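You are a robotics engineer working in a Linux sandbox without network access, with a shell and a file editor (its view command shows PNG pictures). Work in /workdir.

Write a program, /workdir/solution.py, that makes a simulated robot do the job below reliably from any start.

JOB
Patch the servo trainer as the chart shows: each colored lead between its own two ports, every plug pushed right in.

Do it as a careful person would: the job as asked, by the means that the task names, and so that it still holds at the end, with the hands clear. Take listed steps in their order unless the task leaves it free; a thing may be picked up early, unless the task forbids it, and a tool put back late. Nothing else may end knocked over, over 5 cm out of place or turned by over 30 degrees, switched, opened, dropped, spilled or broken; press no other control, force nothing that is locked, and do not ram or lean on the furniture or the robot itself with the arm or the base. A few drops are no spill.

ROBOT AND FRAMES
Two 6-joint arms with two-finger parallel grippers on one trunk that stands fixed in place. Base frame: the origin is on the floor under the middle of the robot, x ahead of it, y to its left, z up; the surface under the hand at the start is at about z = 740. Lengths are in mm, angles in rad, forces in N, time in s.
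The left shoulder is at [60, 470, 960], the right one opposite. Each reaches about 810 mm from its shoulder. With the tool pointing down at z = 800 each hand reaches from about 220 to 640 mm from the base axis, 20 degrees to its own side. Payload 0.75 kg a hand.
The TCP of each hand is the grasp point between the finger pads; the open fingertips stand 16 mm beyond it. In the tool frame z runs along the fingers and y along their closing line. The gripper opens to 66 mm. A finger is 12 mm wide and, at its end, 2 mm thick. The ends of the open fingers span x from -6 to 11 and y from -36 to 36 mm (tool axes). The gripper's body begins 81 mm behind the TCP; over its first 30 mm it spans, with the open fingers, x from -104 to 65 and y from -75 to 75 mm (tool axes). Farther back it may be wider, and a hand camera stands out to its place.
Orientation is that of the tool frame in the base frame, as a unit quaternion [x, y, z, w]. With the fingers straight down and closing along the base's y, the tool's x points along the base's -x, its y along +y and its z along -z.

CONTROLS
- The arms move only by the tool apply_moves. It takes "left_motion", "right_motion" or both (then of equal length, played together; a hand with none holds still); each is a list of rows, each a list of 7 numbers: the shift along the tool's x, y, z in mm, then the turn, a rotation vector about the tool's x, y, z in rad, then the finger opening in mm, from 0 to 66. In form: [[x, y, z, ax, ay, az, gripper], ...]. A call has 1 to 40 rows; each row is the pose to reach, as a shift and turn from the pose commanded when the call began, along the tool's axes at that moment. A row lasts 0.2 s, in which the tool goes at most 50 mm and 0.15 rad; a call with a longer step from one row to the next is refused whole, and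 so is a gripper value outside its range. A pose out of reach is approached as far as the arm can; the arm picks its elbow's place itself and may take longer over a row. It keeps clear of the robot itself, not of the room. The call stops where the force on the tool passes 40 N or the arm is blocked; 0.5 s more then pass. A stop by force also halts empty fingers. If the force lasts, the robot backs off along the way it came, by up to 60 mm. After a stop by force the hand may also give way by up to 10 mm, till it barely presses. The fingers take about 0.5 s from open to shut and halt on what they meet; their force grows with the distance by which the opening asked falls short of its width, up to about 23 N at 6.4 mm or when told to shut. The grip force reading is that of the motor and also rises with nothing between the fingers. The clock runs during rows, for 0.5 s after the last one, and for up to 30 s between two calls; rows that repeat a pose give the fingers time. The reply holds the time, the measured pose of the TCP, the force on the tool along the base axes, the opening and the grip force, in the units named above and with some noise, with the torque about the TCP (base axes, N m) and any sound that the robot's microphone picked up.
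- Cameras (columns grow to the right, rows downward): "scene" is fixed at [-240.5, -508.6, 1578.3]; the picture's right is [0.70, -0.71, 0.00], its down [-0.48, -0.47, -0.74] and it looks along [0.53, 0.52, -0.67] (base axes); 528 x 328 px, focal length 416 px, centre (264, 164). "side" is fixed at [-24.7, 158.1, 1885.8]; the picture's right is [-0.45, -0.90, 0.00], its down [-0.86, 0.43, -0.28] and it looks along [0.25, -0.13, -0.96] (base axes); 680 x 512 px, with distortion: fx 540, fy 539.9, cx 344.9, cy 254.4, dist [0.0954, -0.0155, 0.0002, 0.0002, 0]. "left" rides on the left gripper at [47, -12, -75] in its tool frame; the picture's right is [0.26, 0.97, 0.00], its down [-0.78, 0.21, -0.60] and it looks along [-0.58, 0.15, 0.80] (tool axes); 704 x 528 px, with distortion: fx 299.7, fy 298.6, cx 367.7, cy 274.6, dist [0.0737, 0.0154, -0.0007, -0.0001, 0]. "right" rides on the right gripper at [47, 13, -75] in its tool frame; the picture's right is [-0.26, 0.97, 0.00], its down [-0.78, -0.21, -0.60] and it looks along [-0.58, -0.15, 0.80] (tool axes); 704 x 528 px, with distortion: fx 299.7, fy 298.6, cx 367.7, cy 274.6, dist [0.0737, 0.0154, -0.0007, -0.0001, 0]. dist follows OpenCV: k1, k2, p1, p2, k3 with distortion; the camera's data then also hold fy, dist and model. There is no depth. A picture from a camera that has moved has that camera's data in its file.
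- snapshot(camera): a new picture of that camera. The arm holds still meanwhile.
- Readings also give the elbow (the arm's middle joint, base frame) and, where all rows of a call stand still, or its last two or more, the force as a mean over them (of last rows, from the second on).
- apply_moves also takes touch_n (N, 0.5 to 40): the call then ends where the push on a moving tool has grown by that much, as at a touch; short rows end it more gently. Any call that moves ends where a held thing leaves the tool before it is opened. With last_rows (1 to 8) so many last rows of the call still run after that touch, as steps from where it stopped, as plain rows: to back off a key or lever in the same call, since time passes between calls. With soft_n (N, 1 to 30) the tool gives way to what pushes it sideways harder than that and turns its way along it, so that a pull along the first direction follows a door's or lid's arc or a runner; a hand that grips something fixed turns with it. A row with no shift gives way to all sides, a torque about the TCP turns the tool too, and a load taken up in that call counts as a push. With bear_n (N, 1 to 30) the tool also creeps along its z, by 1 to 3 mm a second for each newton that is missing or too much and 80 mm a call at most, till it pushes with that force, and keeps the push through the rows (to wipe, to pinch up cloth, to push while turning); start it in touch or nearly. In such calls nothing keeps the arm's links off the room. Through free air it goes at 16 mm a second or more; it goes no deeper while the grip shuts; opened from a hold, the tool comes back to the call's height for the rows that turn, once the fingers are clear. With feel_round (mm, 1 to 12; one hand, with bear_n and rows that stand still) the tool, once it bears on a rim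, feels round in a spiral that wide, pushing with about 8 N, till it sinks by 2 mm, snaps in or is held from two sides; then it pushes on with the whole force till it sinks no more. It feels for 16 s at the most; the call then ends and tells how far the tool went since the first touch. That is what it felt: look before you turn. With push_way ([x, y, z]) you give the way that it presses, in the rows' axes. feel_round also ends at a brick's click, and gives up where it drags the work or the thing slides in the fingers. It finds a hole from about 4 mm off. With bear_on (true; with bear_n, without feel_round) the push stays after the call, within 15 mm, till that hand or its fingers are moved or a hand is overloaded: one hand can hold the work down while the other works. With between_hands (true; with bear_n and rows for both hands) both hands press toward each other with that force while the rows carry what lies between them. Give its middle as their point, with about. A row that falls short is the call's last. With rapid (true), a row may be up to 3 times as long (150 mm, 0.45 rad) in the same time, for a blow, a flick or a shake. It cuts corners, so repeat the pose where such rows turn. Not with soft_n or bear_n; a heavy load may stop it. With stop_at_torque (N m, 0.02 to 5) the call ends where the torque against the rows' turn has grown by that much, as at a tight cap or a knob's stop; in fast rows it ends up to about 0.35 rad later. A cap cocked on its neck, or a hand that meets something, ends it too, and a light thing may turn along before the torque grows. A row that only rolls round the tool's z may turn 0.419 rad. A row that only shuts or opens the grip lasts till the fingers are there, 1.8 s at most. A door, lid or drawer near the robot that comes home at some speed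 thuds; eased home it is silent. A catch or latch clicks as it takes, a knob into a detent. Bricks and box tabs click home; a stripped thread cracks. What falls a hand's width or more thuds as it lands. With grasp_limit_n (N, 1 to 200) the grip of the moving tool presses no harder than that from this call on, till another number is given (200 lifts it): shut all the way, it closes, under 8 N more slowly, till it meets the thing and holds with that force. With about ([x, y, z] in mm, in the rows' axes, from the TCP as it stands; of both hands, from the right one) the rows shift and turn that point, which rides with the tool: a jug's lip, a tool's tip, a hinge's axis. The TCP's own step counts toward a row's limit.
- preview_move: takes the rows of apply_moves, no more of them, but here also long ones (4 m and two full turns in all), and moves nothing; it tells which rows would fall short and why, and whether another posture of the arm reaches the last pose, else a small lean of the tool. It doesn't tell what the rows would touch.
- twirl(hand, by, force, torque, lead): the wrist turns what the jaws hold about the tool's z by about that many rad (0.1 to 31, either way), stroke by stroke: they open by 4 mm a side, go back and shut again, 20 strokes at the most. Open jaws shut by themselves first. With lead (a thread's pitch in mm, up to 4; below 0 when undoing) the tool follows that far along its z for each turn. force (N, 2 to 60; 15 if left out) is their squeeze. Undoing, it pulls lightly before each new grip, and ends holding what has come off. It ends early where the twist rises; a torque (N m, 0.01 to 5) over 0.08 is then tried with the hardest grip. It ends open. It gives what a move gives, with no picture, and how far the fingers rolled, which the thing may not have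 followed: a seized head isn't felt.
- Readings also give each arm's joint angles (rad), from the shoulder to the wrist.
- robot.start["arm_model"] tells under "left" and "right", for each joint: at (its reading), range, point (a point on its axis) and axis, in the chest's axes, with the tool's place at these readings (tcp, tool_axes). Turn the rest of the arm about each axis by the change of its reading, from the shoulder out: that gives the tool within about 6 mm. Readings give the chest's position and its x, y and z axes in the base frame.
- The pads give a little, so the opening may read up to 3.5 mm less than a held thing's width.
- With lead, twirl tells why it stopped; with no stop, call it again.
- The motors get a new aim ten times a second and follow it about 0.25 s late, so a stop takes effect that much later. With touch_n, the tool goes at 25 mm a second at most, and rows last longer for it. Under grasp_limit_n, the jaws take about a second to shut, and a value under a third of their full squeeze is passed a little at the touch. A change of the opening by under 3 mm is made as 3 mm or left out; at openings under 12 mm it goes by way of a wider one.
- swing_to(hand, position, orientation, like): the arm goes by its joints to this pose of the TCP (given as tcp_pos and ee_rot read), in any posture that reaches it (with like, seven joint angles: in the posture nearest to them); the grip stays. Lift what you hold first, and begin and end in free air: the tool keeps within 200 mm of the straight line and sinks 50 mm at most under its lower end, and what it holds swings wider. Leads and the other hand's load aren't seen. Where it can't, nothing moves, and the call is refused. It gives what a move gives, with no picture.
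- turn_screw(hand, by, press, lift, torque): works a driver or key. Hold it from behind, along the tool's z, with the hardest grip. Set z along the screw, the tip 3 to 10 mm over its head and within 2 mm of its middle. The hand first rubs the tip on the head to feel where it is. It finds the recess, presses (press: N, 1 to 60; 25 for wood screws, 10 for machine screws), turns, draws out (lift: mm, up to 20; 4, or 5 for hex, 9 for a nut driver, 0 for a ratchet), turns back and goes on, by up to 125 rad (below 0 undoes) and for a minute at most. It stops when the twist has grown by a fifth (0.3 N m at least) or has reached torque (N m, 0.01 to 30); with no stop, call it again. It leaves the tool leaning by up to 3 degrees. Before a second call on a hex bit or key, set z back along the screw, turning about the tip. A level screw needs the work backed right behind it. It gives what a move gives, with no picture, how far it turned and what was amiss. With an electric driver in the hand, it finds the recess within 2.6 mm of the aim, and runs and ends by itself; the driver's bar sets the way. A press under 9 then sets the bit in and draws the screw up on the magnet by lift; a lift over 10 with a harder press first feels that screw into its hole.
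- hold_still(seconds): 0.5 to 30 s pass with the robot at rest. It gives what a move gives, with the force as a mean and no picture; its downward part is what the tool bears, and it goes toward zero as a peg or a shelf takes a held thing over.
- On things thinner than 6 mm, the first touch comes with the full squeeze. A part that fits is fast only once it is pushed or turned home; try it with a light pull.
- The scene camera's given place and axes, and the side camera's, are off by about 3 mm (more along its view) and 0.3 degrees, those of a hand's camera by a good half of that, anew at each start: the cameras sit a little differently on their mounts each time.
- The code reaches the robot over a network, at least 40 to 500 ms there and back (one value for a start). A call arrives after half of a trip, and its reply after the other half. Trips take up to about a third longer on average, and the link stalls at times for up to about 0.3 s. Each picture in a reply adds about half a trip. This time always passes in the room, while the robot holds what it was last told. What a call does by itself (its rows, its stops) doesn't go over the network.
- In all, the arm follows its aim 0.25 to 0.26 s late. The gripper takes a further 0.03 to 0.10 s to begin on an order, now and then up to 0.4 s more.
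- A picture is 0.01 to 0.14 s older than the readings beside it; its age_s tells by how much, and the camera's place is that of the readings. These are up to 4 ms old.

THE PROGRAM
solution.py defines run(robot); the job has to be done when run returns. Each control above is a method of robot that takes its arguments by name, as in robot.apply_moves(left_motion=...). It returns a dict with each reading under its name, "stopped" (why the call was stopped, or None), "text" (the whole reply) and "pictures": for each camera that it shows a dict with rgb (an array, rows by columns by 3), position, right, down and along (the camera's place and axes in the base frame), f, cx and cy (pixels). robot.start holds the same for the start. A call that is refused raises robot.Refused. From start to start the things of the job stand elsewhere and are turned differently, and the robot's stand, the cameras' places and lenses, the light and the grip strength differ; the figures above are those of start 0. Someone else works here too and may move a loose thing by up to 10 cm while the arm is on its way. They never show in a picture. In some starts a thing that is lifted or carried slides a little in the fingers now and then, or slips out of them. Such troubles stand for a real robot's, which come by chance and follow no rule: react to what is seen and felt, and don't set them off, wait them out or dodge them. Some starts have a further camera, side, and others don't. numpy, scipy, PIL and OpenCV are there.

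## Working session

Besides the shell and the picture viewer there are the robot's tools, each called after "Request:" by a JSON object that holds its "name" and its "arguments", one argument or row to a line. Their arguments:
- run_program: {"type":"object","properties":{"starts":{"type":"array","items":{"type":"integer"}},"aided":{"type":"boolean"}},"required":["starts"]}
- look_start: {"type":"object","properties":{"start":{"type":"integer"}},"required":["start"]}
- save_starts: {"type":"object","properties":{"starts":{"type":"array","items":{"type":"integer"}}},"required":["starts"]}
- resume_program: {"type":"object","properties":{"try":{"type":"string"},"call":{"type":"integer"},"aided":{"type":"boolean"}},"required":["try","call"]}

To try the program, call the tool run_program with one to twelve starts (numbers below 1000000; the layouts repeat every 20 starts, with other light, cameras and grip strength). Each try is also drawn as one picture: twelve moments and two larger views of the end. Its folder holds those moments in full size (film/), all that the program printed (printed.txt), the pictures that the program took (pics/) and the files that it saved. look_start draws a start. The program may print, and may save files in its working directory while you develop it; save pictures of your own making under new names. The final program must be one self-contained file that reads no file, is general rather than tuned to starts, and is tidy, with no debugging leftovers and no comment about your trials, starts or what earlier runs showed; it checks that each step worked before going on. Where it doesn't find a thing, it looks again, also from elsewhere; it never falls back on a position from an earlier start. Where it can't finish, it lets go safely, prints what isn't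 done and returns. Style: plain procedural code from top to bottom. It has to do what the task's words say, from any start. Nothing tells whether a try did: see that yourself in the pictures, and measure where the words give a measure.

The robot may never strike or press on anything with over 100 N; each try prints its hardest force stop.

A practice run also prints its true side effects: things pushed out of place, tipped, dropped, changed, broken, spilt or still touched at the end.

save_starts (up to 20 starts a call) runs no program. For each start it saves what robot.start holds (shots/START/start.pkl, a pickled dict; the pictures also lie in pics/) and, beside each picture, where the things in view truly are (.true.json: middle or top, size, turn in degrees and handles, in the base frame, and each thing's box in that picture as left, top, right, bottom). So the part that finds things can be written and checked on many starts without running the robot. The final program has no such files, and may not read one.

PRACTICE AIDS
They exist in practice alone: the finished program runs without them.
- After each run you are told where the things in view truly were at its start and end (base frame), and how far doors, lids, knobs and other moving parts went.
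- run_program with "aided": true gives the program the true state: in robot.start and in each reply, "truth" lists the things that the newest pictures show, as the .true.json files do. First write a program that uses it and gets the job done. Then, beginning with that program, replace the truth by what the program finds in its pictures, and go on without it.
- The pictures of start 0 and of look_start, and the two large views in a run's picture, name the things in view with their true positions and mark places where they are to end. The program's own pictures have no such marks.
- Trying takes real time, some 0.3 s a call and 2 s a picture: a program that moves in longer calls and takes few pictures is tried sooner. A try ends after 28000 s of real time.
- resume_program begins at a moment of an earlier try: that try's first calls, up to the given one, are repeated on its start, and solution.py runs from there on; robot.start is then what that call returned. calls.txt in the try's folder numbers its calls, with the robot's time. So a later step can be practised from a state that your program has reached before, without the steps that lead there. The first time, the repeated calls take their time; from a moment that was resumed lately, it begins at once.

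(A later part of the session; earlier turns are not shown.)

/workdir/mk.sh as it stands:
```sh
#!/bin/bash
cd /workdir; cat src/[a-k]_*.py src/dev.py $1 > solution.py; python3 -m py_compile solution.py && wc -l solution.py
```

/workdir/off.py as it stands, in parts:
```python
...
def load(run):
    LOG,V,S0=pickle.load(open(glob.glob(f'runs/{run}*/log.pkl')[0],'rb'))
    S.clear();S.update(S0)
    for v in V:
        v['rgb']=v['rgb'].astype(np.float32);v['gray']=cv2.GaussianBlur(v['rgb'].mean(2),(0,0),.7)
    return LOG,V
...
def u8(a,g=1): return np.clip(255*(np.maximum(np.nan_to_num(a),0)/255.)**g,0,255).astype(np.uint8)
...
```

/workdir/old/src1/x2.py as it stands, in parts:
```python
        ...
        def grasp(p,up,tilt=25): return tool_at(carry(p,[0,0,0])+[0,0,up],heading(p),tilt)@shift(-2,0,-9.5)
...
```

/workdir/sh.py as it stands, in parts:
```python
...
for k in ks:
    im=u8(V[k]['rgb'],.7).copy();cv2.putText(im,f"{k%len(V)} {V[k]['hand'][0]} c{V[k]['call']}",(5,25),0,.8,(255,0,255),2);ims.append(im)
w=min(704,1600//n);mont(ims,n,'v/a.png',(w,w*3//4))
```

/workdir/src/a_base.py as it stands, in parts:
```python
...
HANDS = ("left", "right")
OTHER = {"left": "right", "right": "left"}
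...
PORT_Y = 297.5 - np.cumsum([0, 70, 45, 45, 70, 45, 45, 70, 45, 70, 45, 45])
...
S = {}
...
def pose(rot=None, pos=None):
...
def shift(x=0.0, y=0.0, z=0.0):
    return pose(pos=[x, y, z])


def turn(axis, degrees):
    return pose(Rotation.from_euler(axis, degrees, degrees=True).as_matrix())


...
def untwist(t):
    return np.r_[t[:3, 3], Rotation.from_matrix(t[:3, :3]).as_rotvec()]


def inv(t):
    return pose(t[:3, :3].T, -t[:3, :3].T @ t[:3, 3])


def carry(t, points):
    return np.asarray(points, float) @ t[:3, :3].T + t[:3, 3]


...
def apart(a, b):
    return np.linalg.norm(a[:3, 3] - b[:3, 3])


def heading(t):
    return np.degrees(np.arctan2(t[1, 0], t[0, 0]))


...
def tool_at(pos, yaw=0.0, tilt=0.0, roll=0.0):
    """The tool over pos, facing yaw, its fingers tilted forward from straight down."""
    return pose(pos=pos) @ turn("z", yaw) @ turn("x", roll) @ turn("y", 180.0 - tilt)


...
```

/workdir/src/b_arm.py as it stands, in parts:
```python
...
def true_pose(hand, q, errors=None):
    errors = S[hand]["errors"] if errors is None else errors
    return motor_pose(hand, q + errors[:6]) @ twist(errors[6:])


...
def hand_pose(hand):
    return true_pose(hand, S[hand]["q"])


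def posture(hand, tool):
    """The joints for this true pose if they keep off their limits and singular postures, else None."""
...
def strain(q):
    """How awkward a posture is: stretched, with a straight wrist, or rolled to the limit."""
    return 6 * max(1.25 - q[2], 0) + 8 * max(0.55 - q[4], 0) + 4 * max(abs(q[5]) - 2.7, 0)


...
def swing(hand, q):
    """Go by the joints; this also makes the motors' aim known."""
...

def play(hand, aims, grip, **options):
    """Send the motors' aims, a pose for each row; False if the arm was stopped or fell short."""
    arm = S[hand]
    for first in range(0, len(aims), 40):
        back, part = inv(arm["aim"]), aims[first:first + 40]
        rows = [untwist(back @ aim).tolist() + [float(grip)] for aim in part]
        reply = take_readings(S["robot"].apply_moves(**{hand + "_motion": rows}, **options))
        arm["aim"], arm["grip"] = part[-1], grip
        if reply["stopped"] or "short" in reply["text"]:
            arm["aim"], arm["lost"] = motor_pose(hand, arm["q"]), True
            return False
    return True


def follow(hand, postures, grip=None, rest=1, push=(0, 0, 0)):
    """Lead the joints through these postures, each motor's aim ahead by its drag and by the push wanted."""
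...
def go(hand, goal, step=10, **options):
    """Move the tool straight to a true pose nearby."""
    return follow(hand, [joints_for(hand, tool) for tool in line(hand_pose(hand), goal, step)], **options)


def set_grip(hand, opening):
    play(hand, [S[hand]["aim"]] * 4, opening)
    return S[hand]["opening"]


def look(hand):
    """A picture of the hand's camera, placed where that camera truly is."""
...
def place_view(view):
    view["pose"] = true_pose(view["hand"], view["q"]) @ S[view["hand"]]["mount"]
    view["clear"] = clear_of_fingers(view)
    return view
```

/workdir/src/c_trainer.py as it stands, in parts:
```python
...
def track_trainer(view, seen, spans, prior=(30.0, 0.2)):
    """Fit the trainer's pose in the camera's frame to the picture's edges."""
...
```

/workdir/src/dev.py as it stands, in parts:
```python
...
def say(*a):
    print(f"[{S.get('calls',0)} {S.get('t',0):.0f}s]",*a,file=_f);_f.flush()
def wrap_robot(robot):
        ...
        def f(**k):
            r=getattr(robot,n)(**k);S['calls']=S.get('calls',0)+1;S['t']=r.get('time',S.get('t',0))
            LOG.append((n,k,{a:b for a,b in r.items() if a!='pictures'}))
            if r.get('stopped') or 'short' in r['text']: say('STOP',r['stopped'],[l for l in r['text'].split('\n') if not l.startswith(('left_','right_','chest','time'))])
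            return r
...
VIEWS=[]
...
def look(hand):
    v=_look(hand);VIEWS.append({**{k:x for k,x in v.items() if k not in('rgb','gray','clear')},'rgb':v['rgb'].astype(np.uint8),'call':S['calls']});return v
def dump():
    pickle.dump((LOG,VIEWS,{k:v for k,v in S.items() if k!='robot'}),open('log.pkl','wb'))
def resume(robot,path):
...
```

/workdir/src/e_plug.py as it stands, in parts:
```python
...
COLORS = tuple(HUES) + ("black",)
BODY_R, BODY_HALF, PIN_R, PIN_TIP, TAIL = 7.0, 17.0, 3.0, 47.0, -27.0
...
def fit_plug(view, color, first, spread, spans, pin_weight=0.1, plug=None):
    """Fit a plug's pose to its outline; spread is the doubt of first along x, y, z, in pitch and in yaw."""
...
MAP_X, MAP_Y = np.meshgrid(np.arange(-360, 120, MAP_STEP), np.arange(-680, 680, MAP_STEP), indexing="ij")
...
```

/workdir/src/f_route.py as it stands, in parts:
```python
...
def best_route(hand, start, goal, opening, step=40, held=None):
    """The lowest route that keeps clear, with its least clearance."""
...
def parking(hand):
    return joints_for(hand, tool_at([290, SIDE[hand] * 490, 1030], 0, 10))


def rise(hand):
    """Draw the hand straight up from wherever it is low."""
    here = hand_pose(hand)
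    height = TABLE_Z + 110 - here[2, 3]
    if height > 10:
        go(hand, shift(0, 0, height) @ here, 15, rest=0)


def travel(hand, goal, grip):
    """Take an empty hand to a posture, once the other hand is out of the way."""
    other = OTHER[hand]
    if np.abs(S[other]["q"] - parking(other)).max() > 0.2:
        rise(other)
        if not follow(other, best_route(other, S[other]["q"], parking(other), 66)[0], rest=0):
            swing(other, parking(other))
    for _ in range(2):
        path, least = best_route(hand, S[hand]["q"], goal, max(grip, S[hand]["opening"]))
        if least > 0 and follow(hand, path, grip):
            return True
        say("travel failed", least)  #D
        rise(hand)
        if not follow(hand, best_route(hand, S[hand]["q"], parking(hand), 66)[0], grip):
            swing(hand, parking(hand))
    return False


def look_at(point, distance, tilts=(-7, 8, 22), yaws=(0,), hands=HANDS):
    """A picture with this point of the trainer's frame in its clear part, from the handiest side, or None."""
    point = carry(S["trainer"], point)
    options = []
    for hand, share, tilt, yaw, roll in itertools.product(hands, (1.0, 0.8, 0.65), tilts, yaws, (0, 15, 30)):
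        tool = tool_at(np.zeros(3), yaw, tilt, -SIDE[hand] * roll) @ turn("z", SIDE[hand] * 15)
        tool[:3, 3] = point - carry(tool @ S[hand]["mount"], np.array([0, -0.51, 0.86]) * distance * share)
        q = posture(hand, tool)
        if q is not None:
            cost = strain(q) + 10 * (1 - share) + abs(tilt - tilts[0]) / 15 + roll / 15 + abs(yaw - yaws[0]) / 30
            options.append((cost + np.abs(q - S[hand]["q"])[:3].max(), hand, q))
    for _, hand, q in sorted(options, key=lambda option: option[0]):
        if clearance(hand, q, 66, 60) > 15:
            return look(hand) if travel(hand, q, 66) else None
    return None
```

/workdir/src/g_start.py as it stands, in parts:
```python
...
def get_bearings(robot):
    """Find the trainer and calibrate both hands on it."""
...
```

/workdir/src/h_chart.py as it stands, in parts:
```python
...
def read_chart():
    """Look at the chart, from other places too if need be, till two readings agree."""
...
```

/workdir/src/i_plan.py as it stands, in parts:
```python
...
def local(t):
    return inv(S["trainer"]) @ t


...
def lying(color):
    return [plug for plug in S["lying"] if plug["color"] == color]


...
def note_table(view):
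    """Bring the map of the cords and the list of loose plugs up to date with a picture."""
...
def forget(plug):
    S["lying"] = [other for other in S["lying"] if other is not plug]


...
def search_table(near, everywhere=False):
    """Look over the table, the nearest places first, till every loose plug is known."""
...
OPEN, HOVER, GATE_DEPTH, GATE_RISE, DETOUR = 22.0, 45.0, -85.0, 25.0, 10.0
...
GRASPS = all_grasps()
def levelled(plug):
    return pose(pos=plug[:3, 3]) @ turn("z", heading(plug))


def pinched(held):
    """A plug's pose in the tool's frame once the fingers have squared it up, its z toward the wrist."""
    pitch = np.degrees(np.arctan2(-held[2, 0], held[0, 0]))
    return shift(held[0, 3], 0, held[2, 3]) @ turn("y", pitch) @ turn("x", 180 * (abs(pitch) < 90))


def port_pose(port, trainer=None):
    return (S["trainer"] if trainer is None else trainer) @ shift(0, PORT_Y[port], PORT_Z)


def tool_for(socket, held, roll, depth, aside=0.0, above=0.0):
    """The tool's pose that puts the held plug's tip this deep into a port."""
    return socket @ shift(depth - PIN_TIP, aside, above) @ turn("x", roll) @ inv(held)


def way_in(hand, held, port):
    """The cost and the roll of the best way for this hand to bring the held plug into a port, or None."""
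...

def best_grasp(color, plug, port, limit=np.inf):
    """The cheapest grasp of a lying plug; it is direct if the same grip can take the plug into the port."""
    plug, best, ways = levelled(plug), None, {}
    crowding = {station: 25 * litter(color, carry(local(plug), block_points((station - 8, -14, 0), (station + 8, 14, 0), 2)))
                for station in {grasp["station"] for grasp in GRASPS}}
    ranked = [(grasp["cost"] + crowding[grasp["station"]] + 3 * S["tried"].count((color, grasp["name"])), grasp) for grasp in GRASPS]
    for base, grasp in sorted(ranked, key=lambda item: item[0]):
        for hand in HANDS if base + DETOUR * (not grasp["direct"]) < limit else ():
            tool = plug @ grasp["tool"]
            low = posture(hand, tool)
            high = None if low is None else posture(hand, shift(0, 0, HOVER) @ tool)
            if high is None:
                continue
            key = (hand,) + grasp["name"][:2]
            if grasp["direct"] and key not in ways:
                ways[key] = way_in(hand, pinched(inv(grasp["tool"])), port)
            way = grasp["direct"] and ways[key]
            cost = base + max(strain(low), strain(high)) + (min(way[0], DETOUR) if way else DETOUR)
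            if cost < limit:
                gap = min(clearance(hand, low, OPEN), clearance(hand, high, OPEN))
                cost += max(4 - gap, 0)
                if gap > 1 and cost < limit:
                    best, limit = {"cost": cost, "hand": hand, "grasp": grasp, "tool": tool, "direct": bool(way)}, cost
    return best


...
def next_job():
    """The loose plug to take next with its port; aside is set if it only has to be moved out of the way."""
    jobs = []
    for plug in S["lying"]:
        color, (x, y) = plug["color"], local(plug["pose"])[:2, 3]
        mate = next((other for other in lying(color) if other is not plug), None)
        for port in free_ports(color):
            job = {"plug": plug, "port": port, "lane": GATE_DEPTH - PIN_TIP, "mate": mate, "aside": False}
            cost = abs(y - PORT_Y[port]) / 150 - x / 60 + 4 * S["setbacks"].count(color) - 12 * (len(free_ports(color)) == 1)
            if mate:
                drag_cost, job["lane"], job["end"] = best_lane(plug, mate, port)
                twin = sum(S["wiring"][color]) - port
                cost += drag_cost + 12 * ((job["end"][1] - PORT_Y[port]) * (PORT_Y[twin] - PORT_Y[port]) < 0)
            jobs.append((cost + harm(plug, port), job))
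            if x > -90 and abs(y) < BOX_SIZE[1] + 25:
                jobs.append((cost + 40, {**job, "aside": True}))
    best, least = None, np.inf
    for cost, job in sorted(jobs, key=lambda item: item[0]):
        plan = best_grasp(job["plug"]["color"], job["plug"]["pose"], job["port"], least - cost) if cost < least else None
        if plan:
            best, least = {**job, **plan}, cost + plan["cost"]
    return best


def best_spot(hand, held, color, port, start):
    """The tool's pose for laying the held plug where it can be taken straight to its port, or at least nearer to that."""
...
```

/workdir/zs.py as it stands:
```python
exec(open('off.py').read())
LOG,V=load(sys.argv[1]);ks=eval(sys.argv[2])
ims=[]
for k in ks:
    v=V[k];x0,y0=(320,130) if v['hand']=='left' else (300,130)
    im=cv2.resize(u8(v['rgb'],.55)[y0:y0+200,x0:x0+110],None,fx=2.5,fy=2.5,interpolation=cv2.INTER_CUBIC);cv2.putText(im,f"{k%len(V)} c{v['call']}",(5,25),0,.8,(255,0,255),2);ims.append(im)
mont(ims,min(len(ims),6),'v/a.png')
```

```bash
cd /workdir; python3 - <<'EOF'
p='/workdir/src/i_plan.py';s=open(p).read()
s=s.replace("def best_grasp(color, plug, port, limit=np.inf):","def best_grasp(color, plug, port, limit=np.inf, grasps=GRASPS, hands=HANDS):")
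s=s.replace("for station in {grasp[\"station\"] for grasp in GRASPS}}","for station in {grasp[\"station\"] for grasp in grasps}}")
s=s.replace("grasp) for grasp in GRASPS]","grasp) for grasp in grasps]").replace("for hand in HANDS if base + DETOUR","for hand in hands if base + DETOUR")
open(p,'w').write(s)
p='/workdir/src/b_arm.py';s=open(p).read()
s=s.replace('''def set_grip(hand, opening):''','''def steer(hand, goals, step=8):
    """Move through true poses, each time making up for the miss at the one before; the lead it took, or None."""
    lead = np.zeros(3)
    for goal in goals:
        if not go(hand, pose(pos=lead) @ goal, step):
            return None
        lead = np.clip(lead + 0.7 * (goal[:3, 3] - hand_pose(hand)[:3, 3]), -2.5, 2.5)
    return lead


def set_grip(hand, opening):''')
s=s.replace('''def play(hand, aims, grip, **options):''','def play(hand, aims, grip):').replace("rows}, **options))","rows}))")
open(p,'w').write(s)
EOF
cat > src/j_act.py <<'EOF'


# ---------------------------------------------------------------- taking and laying down

LIFT = 65.0


def hover(job):
    """Go over the job's plug and look at it closely; the job takes the grasp that suits what is seen."""
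    color = job["plug"]["color"]
    for _ in range(3):
        hand, before = job["hand"], job["plug"]["pose"]
        if not travel(hand, posture(hand, shift(0, 0, HOVER) @ job["tool"]), OPEN):
            return False
        view = look(hand)
        note_table(view)
        seen = [plug for plug in lying(color) if plug["view"] is view and apart(plug["pose"], before) < 70]
        if not seen:
            say("not seen from hover")  #D
            S["lying"] = [plug for plug in S["lying"] if plug["color"] != color or apart(plug["pose"], before) > 1]
            return False
        plug = min(seen, key=lambda plug: apart(plug["pose"], before))
        best = best_grasp(color, plug["pose"], job["port"])
        same = best and best_grasp(color, plug["pose"], job["port"], best["cost"] + 3, [job["grasp"]], [hand])
        say("hover", where(plug["pose"]), brief(plug), best and (best["grasp"]["name"], round(best["cost"], 1)), bool(same))  #D
        if best is None:
            return False
        job.update(same or best, plug=plug)
        if same and apart(plug["pose"], before) < 20 and plug["pose"][:3, 0] @ before[:3, 0] > 0.9:
            return True
    return False


def holding(hand):
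    return abs(S[hand]["opening"] - S[hand]["width"]) < 2


def pick_up(job):
    """Close the fingers on the job's plug and lift it."""
    hand, tool = job["hand"], job["tool"]
    S[hand]["width"] = 2 * (BODY_R if job["grasp"]["station"] < BODY_HALF else PIN_R) - 1
    steer(hand, [shift(0, 0, height) @ tool for height in (20, 8, 3, 0)])
    miss = apart(hand_pose(hand), tool)
    if miss < 4:
        set_grip(hand, 0)
    say("grip", (inv(levelled(job["plug"]["pose"])) @ hand_pose(hand) @ inv(job["grasp"]["tool"]))[:3, 3], S[hand]["opening"], S[hand]["force"])  #D
    S[hand]["held"] = pinched(inv(hand_pose(hand)) @ levelled(job["plug"]["pose"]))
    if holding(hand):
        forget(job["plug"])
        go(hand, shift(0, 0, HOVER) @ tool, 8, rest=0)
        go(hand, shift(0, 0, LIFT) @ tool, 10, rest=0)
    return holding(hand)


def let_go(hand):
    """Open the fingers where they are and draw the hand up."""
    follow(hand, [S[hand]["q"]])
    set_grip(hand, OPEN)
    go(hand, shift(0, 0, 30) @ hand_pose(hand), 8, rest=0)
    rise(hand)


def carry_to(hand, tool):
    q = posture(hand, tool)
    if q is not None:
        follow(hand, best_route(hand, S[hand]["q"], q, OPEN, 22, S[hand]["held"])[0])
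    return q is not None and holding(hand) and apart(hand_pose(hand), tool) < 10


def lay_down(job):
    """Lay the held plug on a free spot, or else back where it came from; returns the place."""
    hand, held = job["hand"], S[job["hand"]]["held"]
    tool = best_spot(hand, held, job["plug"]["color"], job["port"], job["plug"]["pose"])
    for tool in ([] if tool is None else [tool]) + [job["tool"]]:
        say("lay down at", where(tool @ held))  #D
        if holding(hand) and carry_to(hand, shift(0, 0, HOVER) @ tool):
            steer(hand, [shift(0, 0, height) @ tool for height in (10, 0)])
            break
    place = local(hand_pose(hand))[:2, 3]
    let_go(hand)
    return place


# ---------------------------------------------------------------- plugging in

HOME = 30.0
AIMS = ((0, 1), (0, 4), (0, -2), (2.5, 2), (-2.5, 2), (0, 6.5))


def check_grip(view, color):
    """Measure anew how the plug sits in the fingers; False if it cannot be made out."""
    hand = view["hand"]
    tool, held = true_pose(hand, view["q"]), S[hand]["held"]

    def worth(fit):
        return fit["hits"] + fit["pin"] + fit["ends"]

    best = fit_plug(view, color, tool @ held, (2.0, 0.5, 1.2, 0.05, 0.015), (8, 5, 4, 3, 2), 0.5)
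    if best["share"] < 0.7 or best["pin"] < 10:
        starts = [tool @ held @ shift(x, 0, 0) @ turn("y", pitch) for x in range(-15, 16, 5) for pitch in range(-36, 37, 12)]
        for start in starts:
            fit = fit_plug(view, color, start, (4.0, 0.5, 2.0, 0.12, 0.015), (8, 4, 3, 2), 0.5)
            best = fit if worth(fit) > worth(best) + 6 else best
    change = untwist(inv(held) @ inv(tool) @ best["pose"])
    say("grip check", brief(best), change[:3], np.degrees(change[4:]))  #D
    if worth(best) < 20:
        return False
    S[hand]["held"] = inv(tool) @ best["pose"]
    return True


def socket_in(view, port):
    """A port's pose as this picture shows it."""
    fit = track_trainer(view, inv(view["pose"]) @ S["trainer"], (6, 4, 3, 2, 2), (2.0, 0.006))
    socket = port_pose(port, view["pose"] @ fit["seen"] if fit["hits"] >= 20 and fit["share"] > 0.45 else None)
    say("socket", fit["hits"], round(fit["share"], 2), (inv(port_pose(port)) @ socket)[:3, 3])  #D
    return socket


def tip_in(hand, socket):
    return carry(inv(socket) @ hand_pose(hand) @ S[hand]["held"], [PIN_TIP, 0, 0])


def feed(hand, socket, roll, aim):
    """Feed the pin in by small steps, so that it bears only lightly if it misses the hole."""
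    held, stalls = S[hand]["held"], 0
    lead = steer(hand, [tool_for(socket, held, roll, depth, *aim) for depth in (-9, -6, -3.5)])
    trace = []  #D
    for _ in range(0 if lead is None else 18):
        before = tip_in(hand, socket)
        trace.append(before.round(1).tolist())  #D
        if before[0] > 17 or stalls == 2 or not holding(hand):
            break
        if 5 < before[0] < 9:
            aim = before[1:]
        goal = pose(pos=lead) @ tool_for(socket, held, roll, before[0] + 3.5, *aim)
        if not go(hand, goal, push=socket[:3, 0] * (5 if before[0] > 7 else 2 * stalls)):
            break
        stalls = stalls + 1 if tip_in(hand, socket)[0] < before[0] + 0.7 else 0
    say("feed", trace[:1], [t[0] for t in trace], trace[-1:], S[hand]["force"])  #D
    return tip_in(hand, socket)[0] > 11 and holding(hand)


def plug_in(job):
    """Carry the held plug to its port and put its pin in far enough to stay."""
    hand, color, port = job["hand"], job["plug"]["color"], job["port"]
    for attempt, aim in enumerate(AIMS):
        way = way_in(hand, S[hand]["held"], port)
        if way is None:
            return False
        gate = tool_for(port_pose(port), S[hand]["held"], way[1], GATE_DEPTH, 0, GATE_RISE)
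        if attempt == 0 and job["lane"] < GATE_DEPTH - PIN_TIP:
            carry_to(hand, pose(pos=S["trainer"][:3, 0] * (job["lane"] - GATE_DEPTH + PIN_TIP)) @ gate)
        if not (holding(hand) and carry_to(hand, gate)):
            return False
        check_grip(look(hand), color)
        way = way_in(hand, S[hand]["held"], port)
        if way is None:
            return False
        roll = way[1]
        steer(hand, [tool_for(port_pose(port), S[hand]["held"], roll, depth, 0, above) for depth, above in ((-40, 8), (-14, 1))], 12)
        if not holding(hand):
            return False
        view = look(hand)
        check_grip(view, color)
        socket = socket_in(view, port)
        if feed(hand, socket, roll, aim):
            follow(hand, [S[hand]["q"]])
            check_grip(look(hand), color)
            tip = tip_in(hand, socket)
            say("tip", tip)  #D
            if tip[0] > 10 and np.hypot(*tip[1:]) < 7:
                return True
        go(hand, pose(pos=socket[:3, 0] * -(tip_in(hand, socket)[0] + 30)) @ hand_pose(hand), 6)
    return False


def pusher(socket, x, tilt, roll):
    """The tool's pose with its fingertips' front corners just under a port's axis, at x."""
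    return socket @ shift(x, 0, 0) @ turn("x", roll) @ tool_at([0, 0, -2.5], 0, tilt) @ shift(3, 0, -16)


def seated_depth(view, socket, color):
    """How deep the plug of this color sits in a port, or None if the picture shows none there."""
    fits = [fit_plug(view, color, socket @ shift(depth - PIN_TIP), (4.0, 0.5, 0.3, 0.02, 0.02), (5, 3, 2, 2), 0.0)
            for depth in (30, 26, 22, 18, 14, 10)]
    best = max(fits, key=lambda fit: fit["hits"] + fit["ends"])
    depth = (inv(socket) @ best["pose"])[0, 3] + PIN_TIP
    say("seated", color, round(depth, 1), brief(best))  #D
    return depth if best["hits"] >= 12 and best["ends"] >= 3 and depth < HOME + 2.5 else None


def push(hand, socket, tilt, roll, depth):
    """Close the fingers loosely behind a plug's body and push it in till it goes no farther."""
    rear, end = depth - PIN_TIP - BODY_HALF, HOME - PIN_TIP - BODY_HALF + 3

    def corner():
        return carry(inv(socket) @ hand_pose(hand), [-3, 0, 16])

    lead = steer(hand, [shift(0, 0, height) @ pusher(socket, rear - 6, tilt, roll) for height in (30, 10, 0)], 12)
    if lead is not None and abs(corner()[2] + 2.5) < 3:
        set_grip(hand, 8)
        force = 10
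        trace = []  #D
        for _ in range(20):
            before = corner()[0]
            moved = go(hand, pose(pos=lead * [0, 1, 1]) @ pusher(socket, min(before + 1.5, end), tilt, roll),
                       push=socket[:3, 0] * force, rest=2)
            stalled = corner()[0] < before + 0.5
            trace.append(f"{force}:{corner()[0] + 64:.1f}/{-S[hand]['force'] @ socket[:3, 0]:.0f}")  #D
            if not moved or (stalled and (np.linalg.norm(S[hand]["force"]) > 37 or force > 44 or before > end - 2.5 and force > 26)):
                break
            force = max(force + 3 * (corner()[0] < before + 1.2), 23)
        say("push", " ".join(trace), corner()[1:])  #D
        go(hand, pusher(socket, corner()[0] - 3, tilt, roll))
    set_grip(hand, OPEN)
    go(hand, shift(-4, 0, 30) @ hand_pose(hand), 8, rest=0)


def press_home(port):
    """Look at the plug in a port and push it till it is right in; returns the last picture."""
    socket, color, options, view, unseen = port_pose(port), S["plugged"][port], [], None, 0
    for hand, tilt, roll in itertools.product(HANDS, (25, 32), (0, 10, -10, 20, -20)):
        over = posture(hand, shift(0, 0, 95) @ pusher(socket, -20, tilt, roll))
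        low = [posture(hand, pusher(socket, x, tilt, roll)) for x in (-55, -31)]
        if over is not None and all(q is not None for q in low):
            cost = strain(low[1]) + abs(roll) / 10 + (tilt - 25) / 10 + 0.3 * np.abs(over - S[hand]["q"]).max()
            options.append([cost, hand, tilt, roll, over])
    for attempt in range(6 if options else 0):
        option = min(options, key=lambda option: option[0])
        _, hand, tilt, roll, over = option
        option[0] += 0.7 * attempt
        if not travel(hand, over, OPEN):
            continue
        view = look(hand)
        socket = socket_in(view, port)
        depth = seated_depth(view, socket, color)
        if depth is None:
            option[0] += 2
            unseen += 1
            if unseen == 3:
                del S["plugged"][port]
                break
        elif depth > HOME - (1.5 if attempt else 0.8):
            S["home"].add(port)
            break
        else:
            push(hand, socket, tilt, roll, depth)
    return view
EOF
cat > src/k_main.py <<'EOF'


# ---------------------------------------------------------------- the job

def do_job(job):
    """Take one plug to its port, or to a better place, and look at what that changed."""
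    color, port = job["plug"]["color"], job["port"]
    place = local(job["plug"]["pose"])[:2, 3]
    say("JOB", color, where(job["plug"]["pose"]), "->", port, job["hand"], job["grasp"]["name"], round(job["cost"], 1), job["direct"], job["aside"], job["lane"])  #D
    if not hover(job):
        S["setbacks"].append(color)
        S["tried"].append((color, job["grasp"]["name"]))
        return place
    hand = job["hand"]
    if not pick_up(job):
        say("pick failed")  #D
        S["setbacks"].append(color)
        S["tried"].append((color, job["grasp"]["name"]))
        let_go(hand)
    elif job["direct"] and not job["aside"] and plug_in(job):
        S["plugged"][port] = color
        let_go(hand)
        press_home(port)
        place = job.get("end", (-130, PORT_Y[port]))
    else:
        S["tried"].append((color, job["grasp"]["name"]))
        place = lay_down(job)
    S["lying"] = [plug for plug in S["lying"] if plug["color"] != color]
    S["cords"][color][:] = 0
    return place


def check_all():
    """Look along the ports once more and push in whatever is not right in."""
    view, S["home"] = None, set()
    for port in sorted(S["plugged"]):
        depth = view and seated_depth(view, socket_in(view, port), S["plugged"][port])
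        if depth and depth > HOME - 1:
            S["home"].add(port)
        else:
            view = press_home(port)


def patch():
    search_table((-230, 400), everywhere=True)
    checks = 0
    for _ in range(60):
        job = next_job()
        if job:
            place = do_job(job)
            note_table(look_at((place[0], place[1], 0), 330))
            search_table(place)
        elif len(S["home"]) == len(PORT_Y) and checks or checks == 3:
            return
        else:
            checks += 1
            check_all()
            search_table((-130, 0), everywhere=len(S["plugged"]) < len(PORT_Y))


def run(robot):
    S.update(robot=robot, plugged={}, home=set(), lying=[], tried=[], setbacks=[],
             cords={color: np.zeros(MAP_X.shape, np.float32) for color in COLORS})
    S["robot"] = wrap_robot(robot)  #D
    if not get_bearings(robot):
        print("Not done: the trainer was not found, so nothing is patched.")
        return
    S["wiring"] = read_chart()
    if S["wiring"]:
        patch()
    for hand in HANDS:
        park(hand)
    if not S["wiring"]:
        print("Not done: the chart could not be read, so nothing is patched.")
        return
    undone = [f"{color} in port {port + 1}" for color in COLORS for port in S["wiring"][color] if port not in S["home"]]
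    print("Not done: " + ", ".join(undone) + "." if undone else "All twelve plugs are right in.")
EOF
python3 - <<'EOF'
p='/workdir/src/f_route.py';s=open(p).read()
old=s[s.index("def travel("):s.index("def look_at")]
s=s.replace(old,'''def park(hand):
    if np.abs(S[hand]["q"] - parking(hand)).max() > 0.2:
        rise(hand)
        if not follow(hand, best_route(hand, S[hand]["q"], parking(hand), 66)[0], rest=0):
            swing(hand, parking(hand))


def travel(hand, goal, grip):
    """Take an empty hand to a posture, once the other hand is out of the way."""
    park(OTHER[hand])
    for _ in range(2):
        path, least = best_route(hand, S[hand]["q"], goal, max(grip, S[hand]["opening"]))
        if least > 0 and follow(hand, path, grip):
            return True
        say("travel failed", least)  #D
        park(hand)
        set_grip(hand, grip)
    return False


''')
open(p,'w').write(s)
p='/workdir/src/dev.py';s=open(p).read()
s=s.replace("VIEWS.append({**{k:x for k,x in v.items() if k not in('rgb','gray','clear')},'rgb':v['rgb'].astype(np.uint8),'call':S['calls']});return v",
"VIEWS.append({**{k:x for k,x in v.items() if k not in('rgb','gray','clear')},'jpg':cv2.imencode('.png',v['rgb'].astype(np.uint8))[1],'call':S['calls'],'held':S[hand].get('held'),'plugged':dict(S['plugged'])});say('look',len(VIEWS)-1,hand[0]) if False else None;return v")
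s=s.replace("""print(f"[{S.get('calls',0)} {S.get('t',0):.0f}s]",*a""","""print(f"[{S.get('calls',0)} v{len(VIEWS)-1}]",*a""")
s=s.replace("{k:v for k,v in S.items() if k!='robot'}","state()")
s+='''
def state(): return {**{k:v for k,v in S.items() if k!='robot'},'lying':[{**p,'view':None} for p in S['lying']]}
def where(p):T=local(p);return f"({T[0,3]:.0f},{T[1,3]:.0f},{T[2,3]:.1f},{heading(T):.0f})"
def brief(f): return f"h{f['hits']} s{f['share']:.2f} e{f['ends']} p{f['pin']}"
STATES={}
_next_job=next_job
def next_job():
    import copy;st=state();st['cords']={c:(m*255).astype(np.uint8) for c,m in st['cords'].items()};STATES[S['calls']]=zlib.compress(pickle.dumps(st),1);return _next_job()
import zlib
_run=run
def run(robot):
    try: _run(robot)
    finally: dump();pickle.dump(STATES,open('states.pkl','wb'));say('END',S.get('t'),sorted(S['home']))
def resume(robot,path,call):
    S.update(pickle.loads(zlib.decompress(pickle.load(open('/workdir/runs/'+path+'/states.pkl','rb'))[call])));S['robot']=wrap_robot(robot)
    S['cords']={c:m.astype(np.float32)/255 for c,m in S['cords'].items()}
'''
open(p,'w').write(s)
p='/workdir/off.py';s=open(p).read()
s=s.replace("        v['rgb']=v['rgb'].astype","        if 'jpg' in v:continue\n        v['rgb']=v['rgb'].astype")
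s+='''
def get(V,k):
    v=dict(V[k])
    if 'jpg' in v:v['rgb']=cv2.imdecode(v['jpg'],1).astype(np.float32);v['gray']=cv2.GaussianBlur(v['rgb'].mean(2),(0,0),.7);S['plugged']=v['plugged']
    return place_view(v)
def where(p):T=local(p);return f"({T[0,3]:.0f},{T[1,3]:.0f},{T[2,3]:.1f},{heading(T):.0f})"
def brief(f): return f"h{f['hits']} s{f['share']:.2f} e{f['ends']} p{f['pin']}"
'''
open(p,'w').write(s)
for p in('sh.py','zs.py'):
    s=open(p).read().replace("u8(V[k]['rgb']","u8(get(V,k)['rgb']").replace("v=V[k];","v=get(V,k);");open(p,'w').write(s)
EOF
./mk.sh
```

```text
1648 solution.py
```

Request:
{"name": "run_program", "arguments": {
  "starts": [23]
}}

```text
start 23: the program ran to its end; ended at 4643 s after 2772 calls; force stops 8, the hardest at 50 N; side effects: patch red a on the floor; patch red b on the floor; patch black b on the floor; patch black a is still touched; picture: runs/013_start23/film.png
truly, at the start (base frame, mm): red lead middle [257.0, 199.0, 743.0]; red plug middle [262.0, 352.0, 747.0], turned 169.0 degrees; red plug middle [251.0, 46.0, 747.0], turned 7.0 degrees; yellow lead middle [311.0, -271.0, 743.0]; yellow plug middle [314.0, -118.0, 747.0], turned 169.0 degrees; yellow plug middle [309.0, -424.0, 747.0], turned 169.0 degrees; blue lead middle [249.0, -258.0, 743.0]; blue plug middle [256.0, -105.0, 747.0], turned 170.0 degrees; blue plug middle [249.0, -411.0, 747.0], turned 7.0 degrees; black lead middle [340.0, 252.0, 743.0]; black plug middle [343.0, 404.0, 747.0], turned 5.0 degrees; black plug middle [327.0, 99.0, 747.0], turned 169.0 degrees; green lead middle [477.0, 15.0, 743.0]; green plug middle [492.0, 278.0, 747.0], turned 167.0 degrees; green plug middle [465.0, -247.0, 747.0], turned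 168.0 degrees; orange lead middle [413.0, -38.0, 743.0]
truly, at the end (base frame, mm): red lead middle [194.0, 261.0, 4.0]; red plug middle [329.0, 201.0, 7.0], turned -127.0 degrees; red plug middle [100.0, 229.0, 42.0], turned 172.0 degrees; yellow lead middle [424.0, 67.0, 774.0]; yellow plug middle [513.0, 98.0, 787.0], turned -88.0 degrees; yellow plug middle [513.0, 28.0, 787.0], turned 93.0 degrees; blue lead middle [423.0, -98.0, 776.0]; blue plug middle [513.0, -63.0, 787.0], turned 77.0 degrees; blue plug middle [512.0, -132.0, 787.0], turned -89.0 degrees; black lead middle [207.0, 79.0, 59.0]; black plug middle [148.0, 18.0, 108.0], turned 10.0 degrees; black plug middle [253.0, 115.0, 7.0], turned -159.0 degrees; green lead middle [342.0, -156.0, 752.0]; green plug middle [513.0, -292.0, 787.0], turned 91.0 degrees; orange lead middle [370.0, -94.0, 755.0]; orange plug middle [513.0, 143.0, 787.0], turned 46.0 degrees
Not done: red in port 1, red in port 2, green in port 6, black in port 9, black in port 10.
```

```bash
cd /workdir; ls; ls runs | tail; wc src/*; ls runs/013_start23 | head -20
```

```text
__pycache__
c0.txt
c4.pkl
c7.txt
cal0.pkl
cal1.py
cal12.pkl
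cal2.py
cal7.pkl
fit0.py
fit1.pkl
fit1.py
kin.py
layouts.pkl
lib0.py
mk.sh
off.py
old
pics
runs
sh.py
shots
solution.py
src
start0
t1.py
t10.py
t11.py
t12.py
t13.py
t14.py
t15.py
t16.py
t17.py
t18.py
t19.py
t2.py
t20.py
t21.py
t22.py
t23.py
t24.py
t25.py
t26.py
t27.py
t3.py
t4.py
t5.py
t6.py
t7.py
t8.py
t9.py
trainers.pkl
v
x.py
zs.py
009_start3
010_start3
011_start5
012_start20
012_start24
012_start27
012_start29
012_start32
012_start36
013_start23
  147   682  4985 src/a_base.py
  215  1085  8696 src/b_arm.py
  155  1000  7999 src/c_trainer.py
   59   391  2995 src/d_hand.py
   44   143  2390 src/dev.py
  211  1578 11566 src/e_plug.py
  136   812  6006 src/f_route.py
   61   282  2473 src/g_start.py
   56   389  3315 src/h_chart.py
  238  1601 11996 src/i_plan.py
  249  1432 11066 src/j_act.py
   77   296  2861 src/k_main.py
 1648  9691 76348 total
calls.txt
film
film.png
log.pkl
log.txt
pics
printed.txt
solution.py
states.pkl
```

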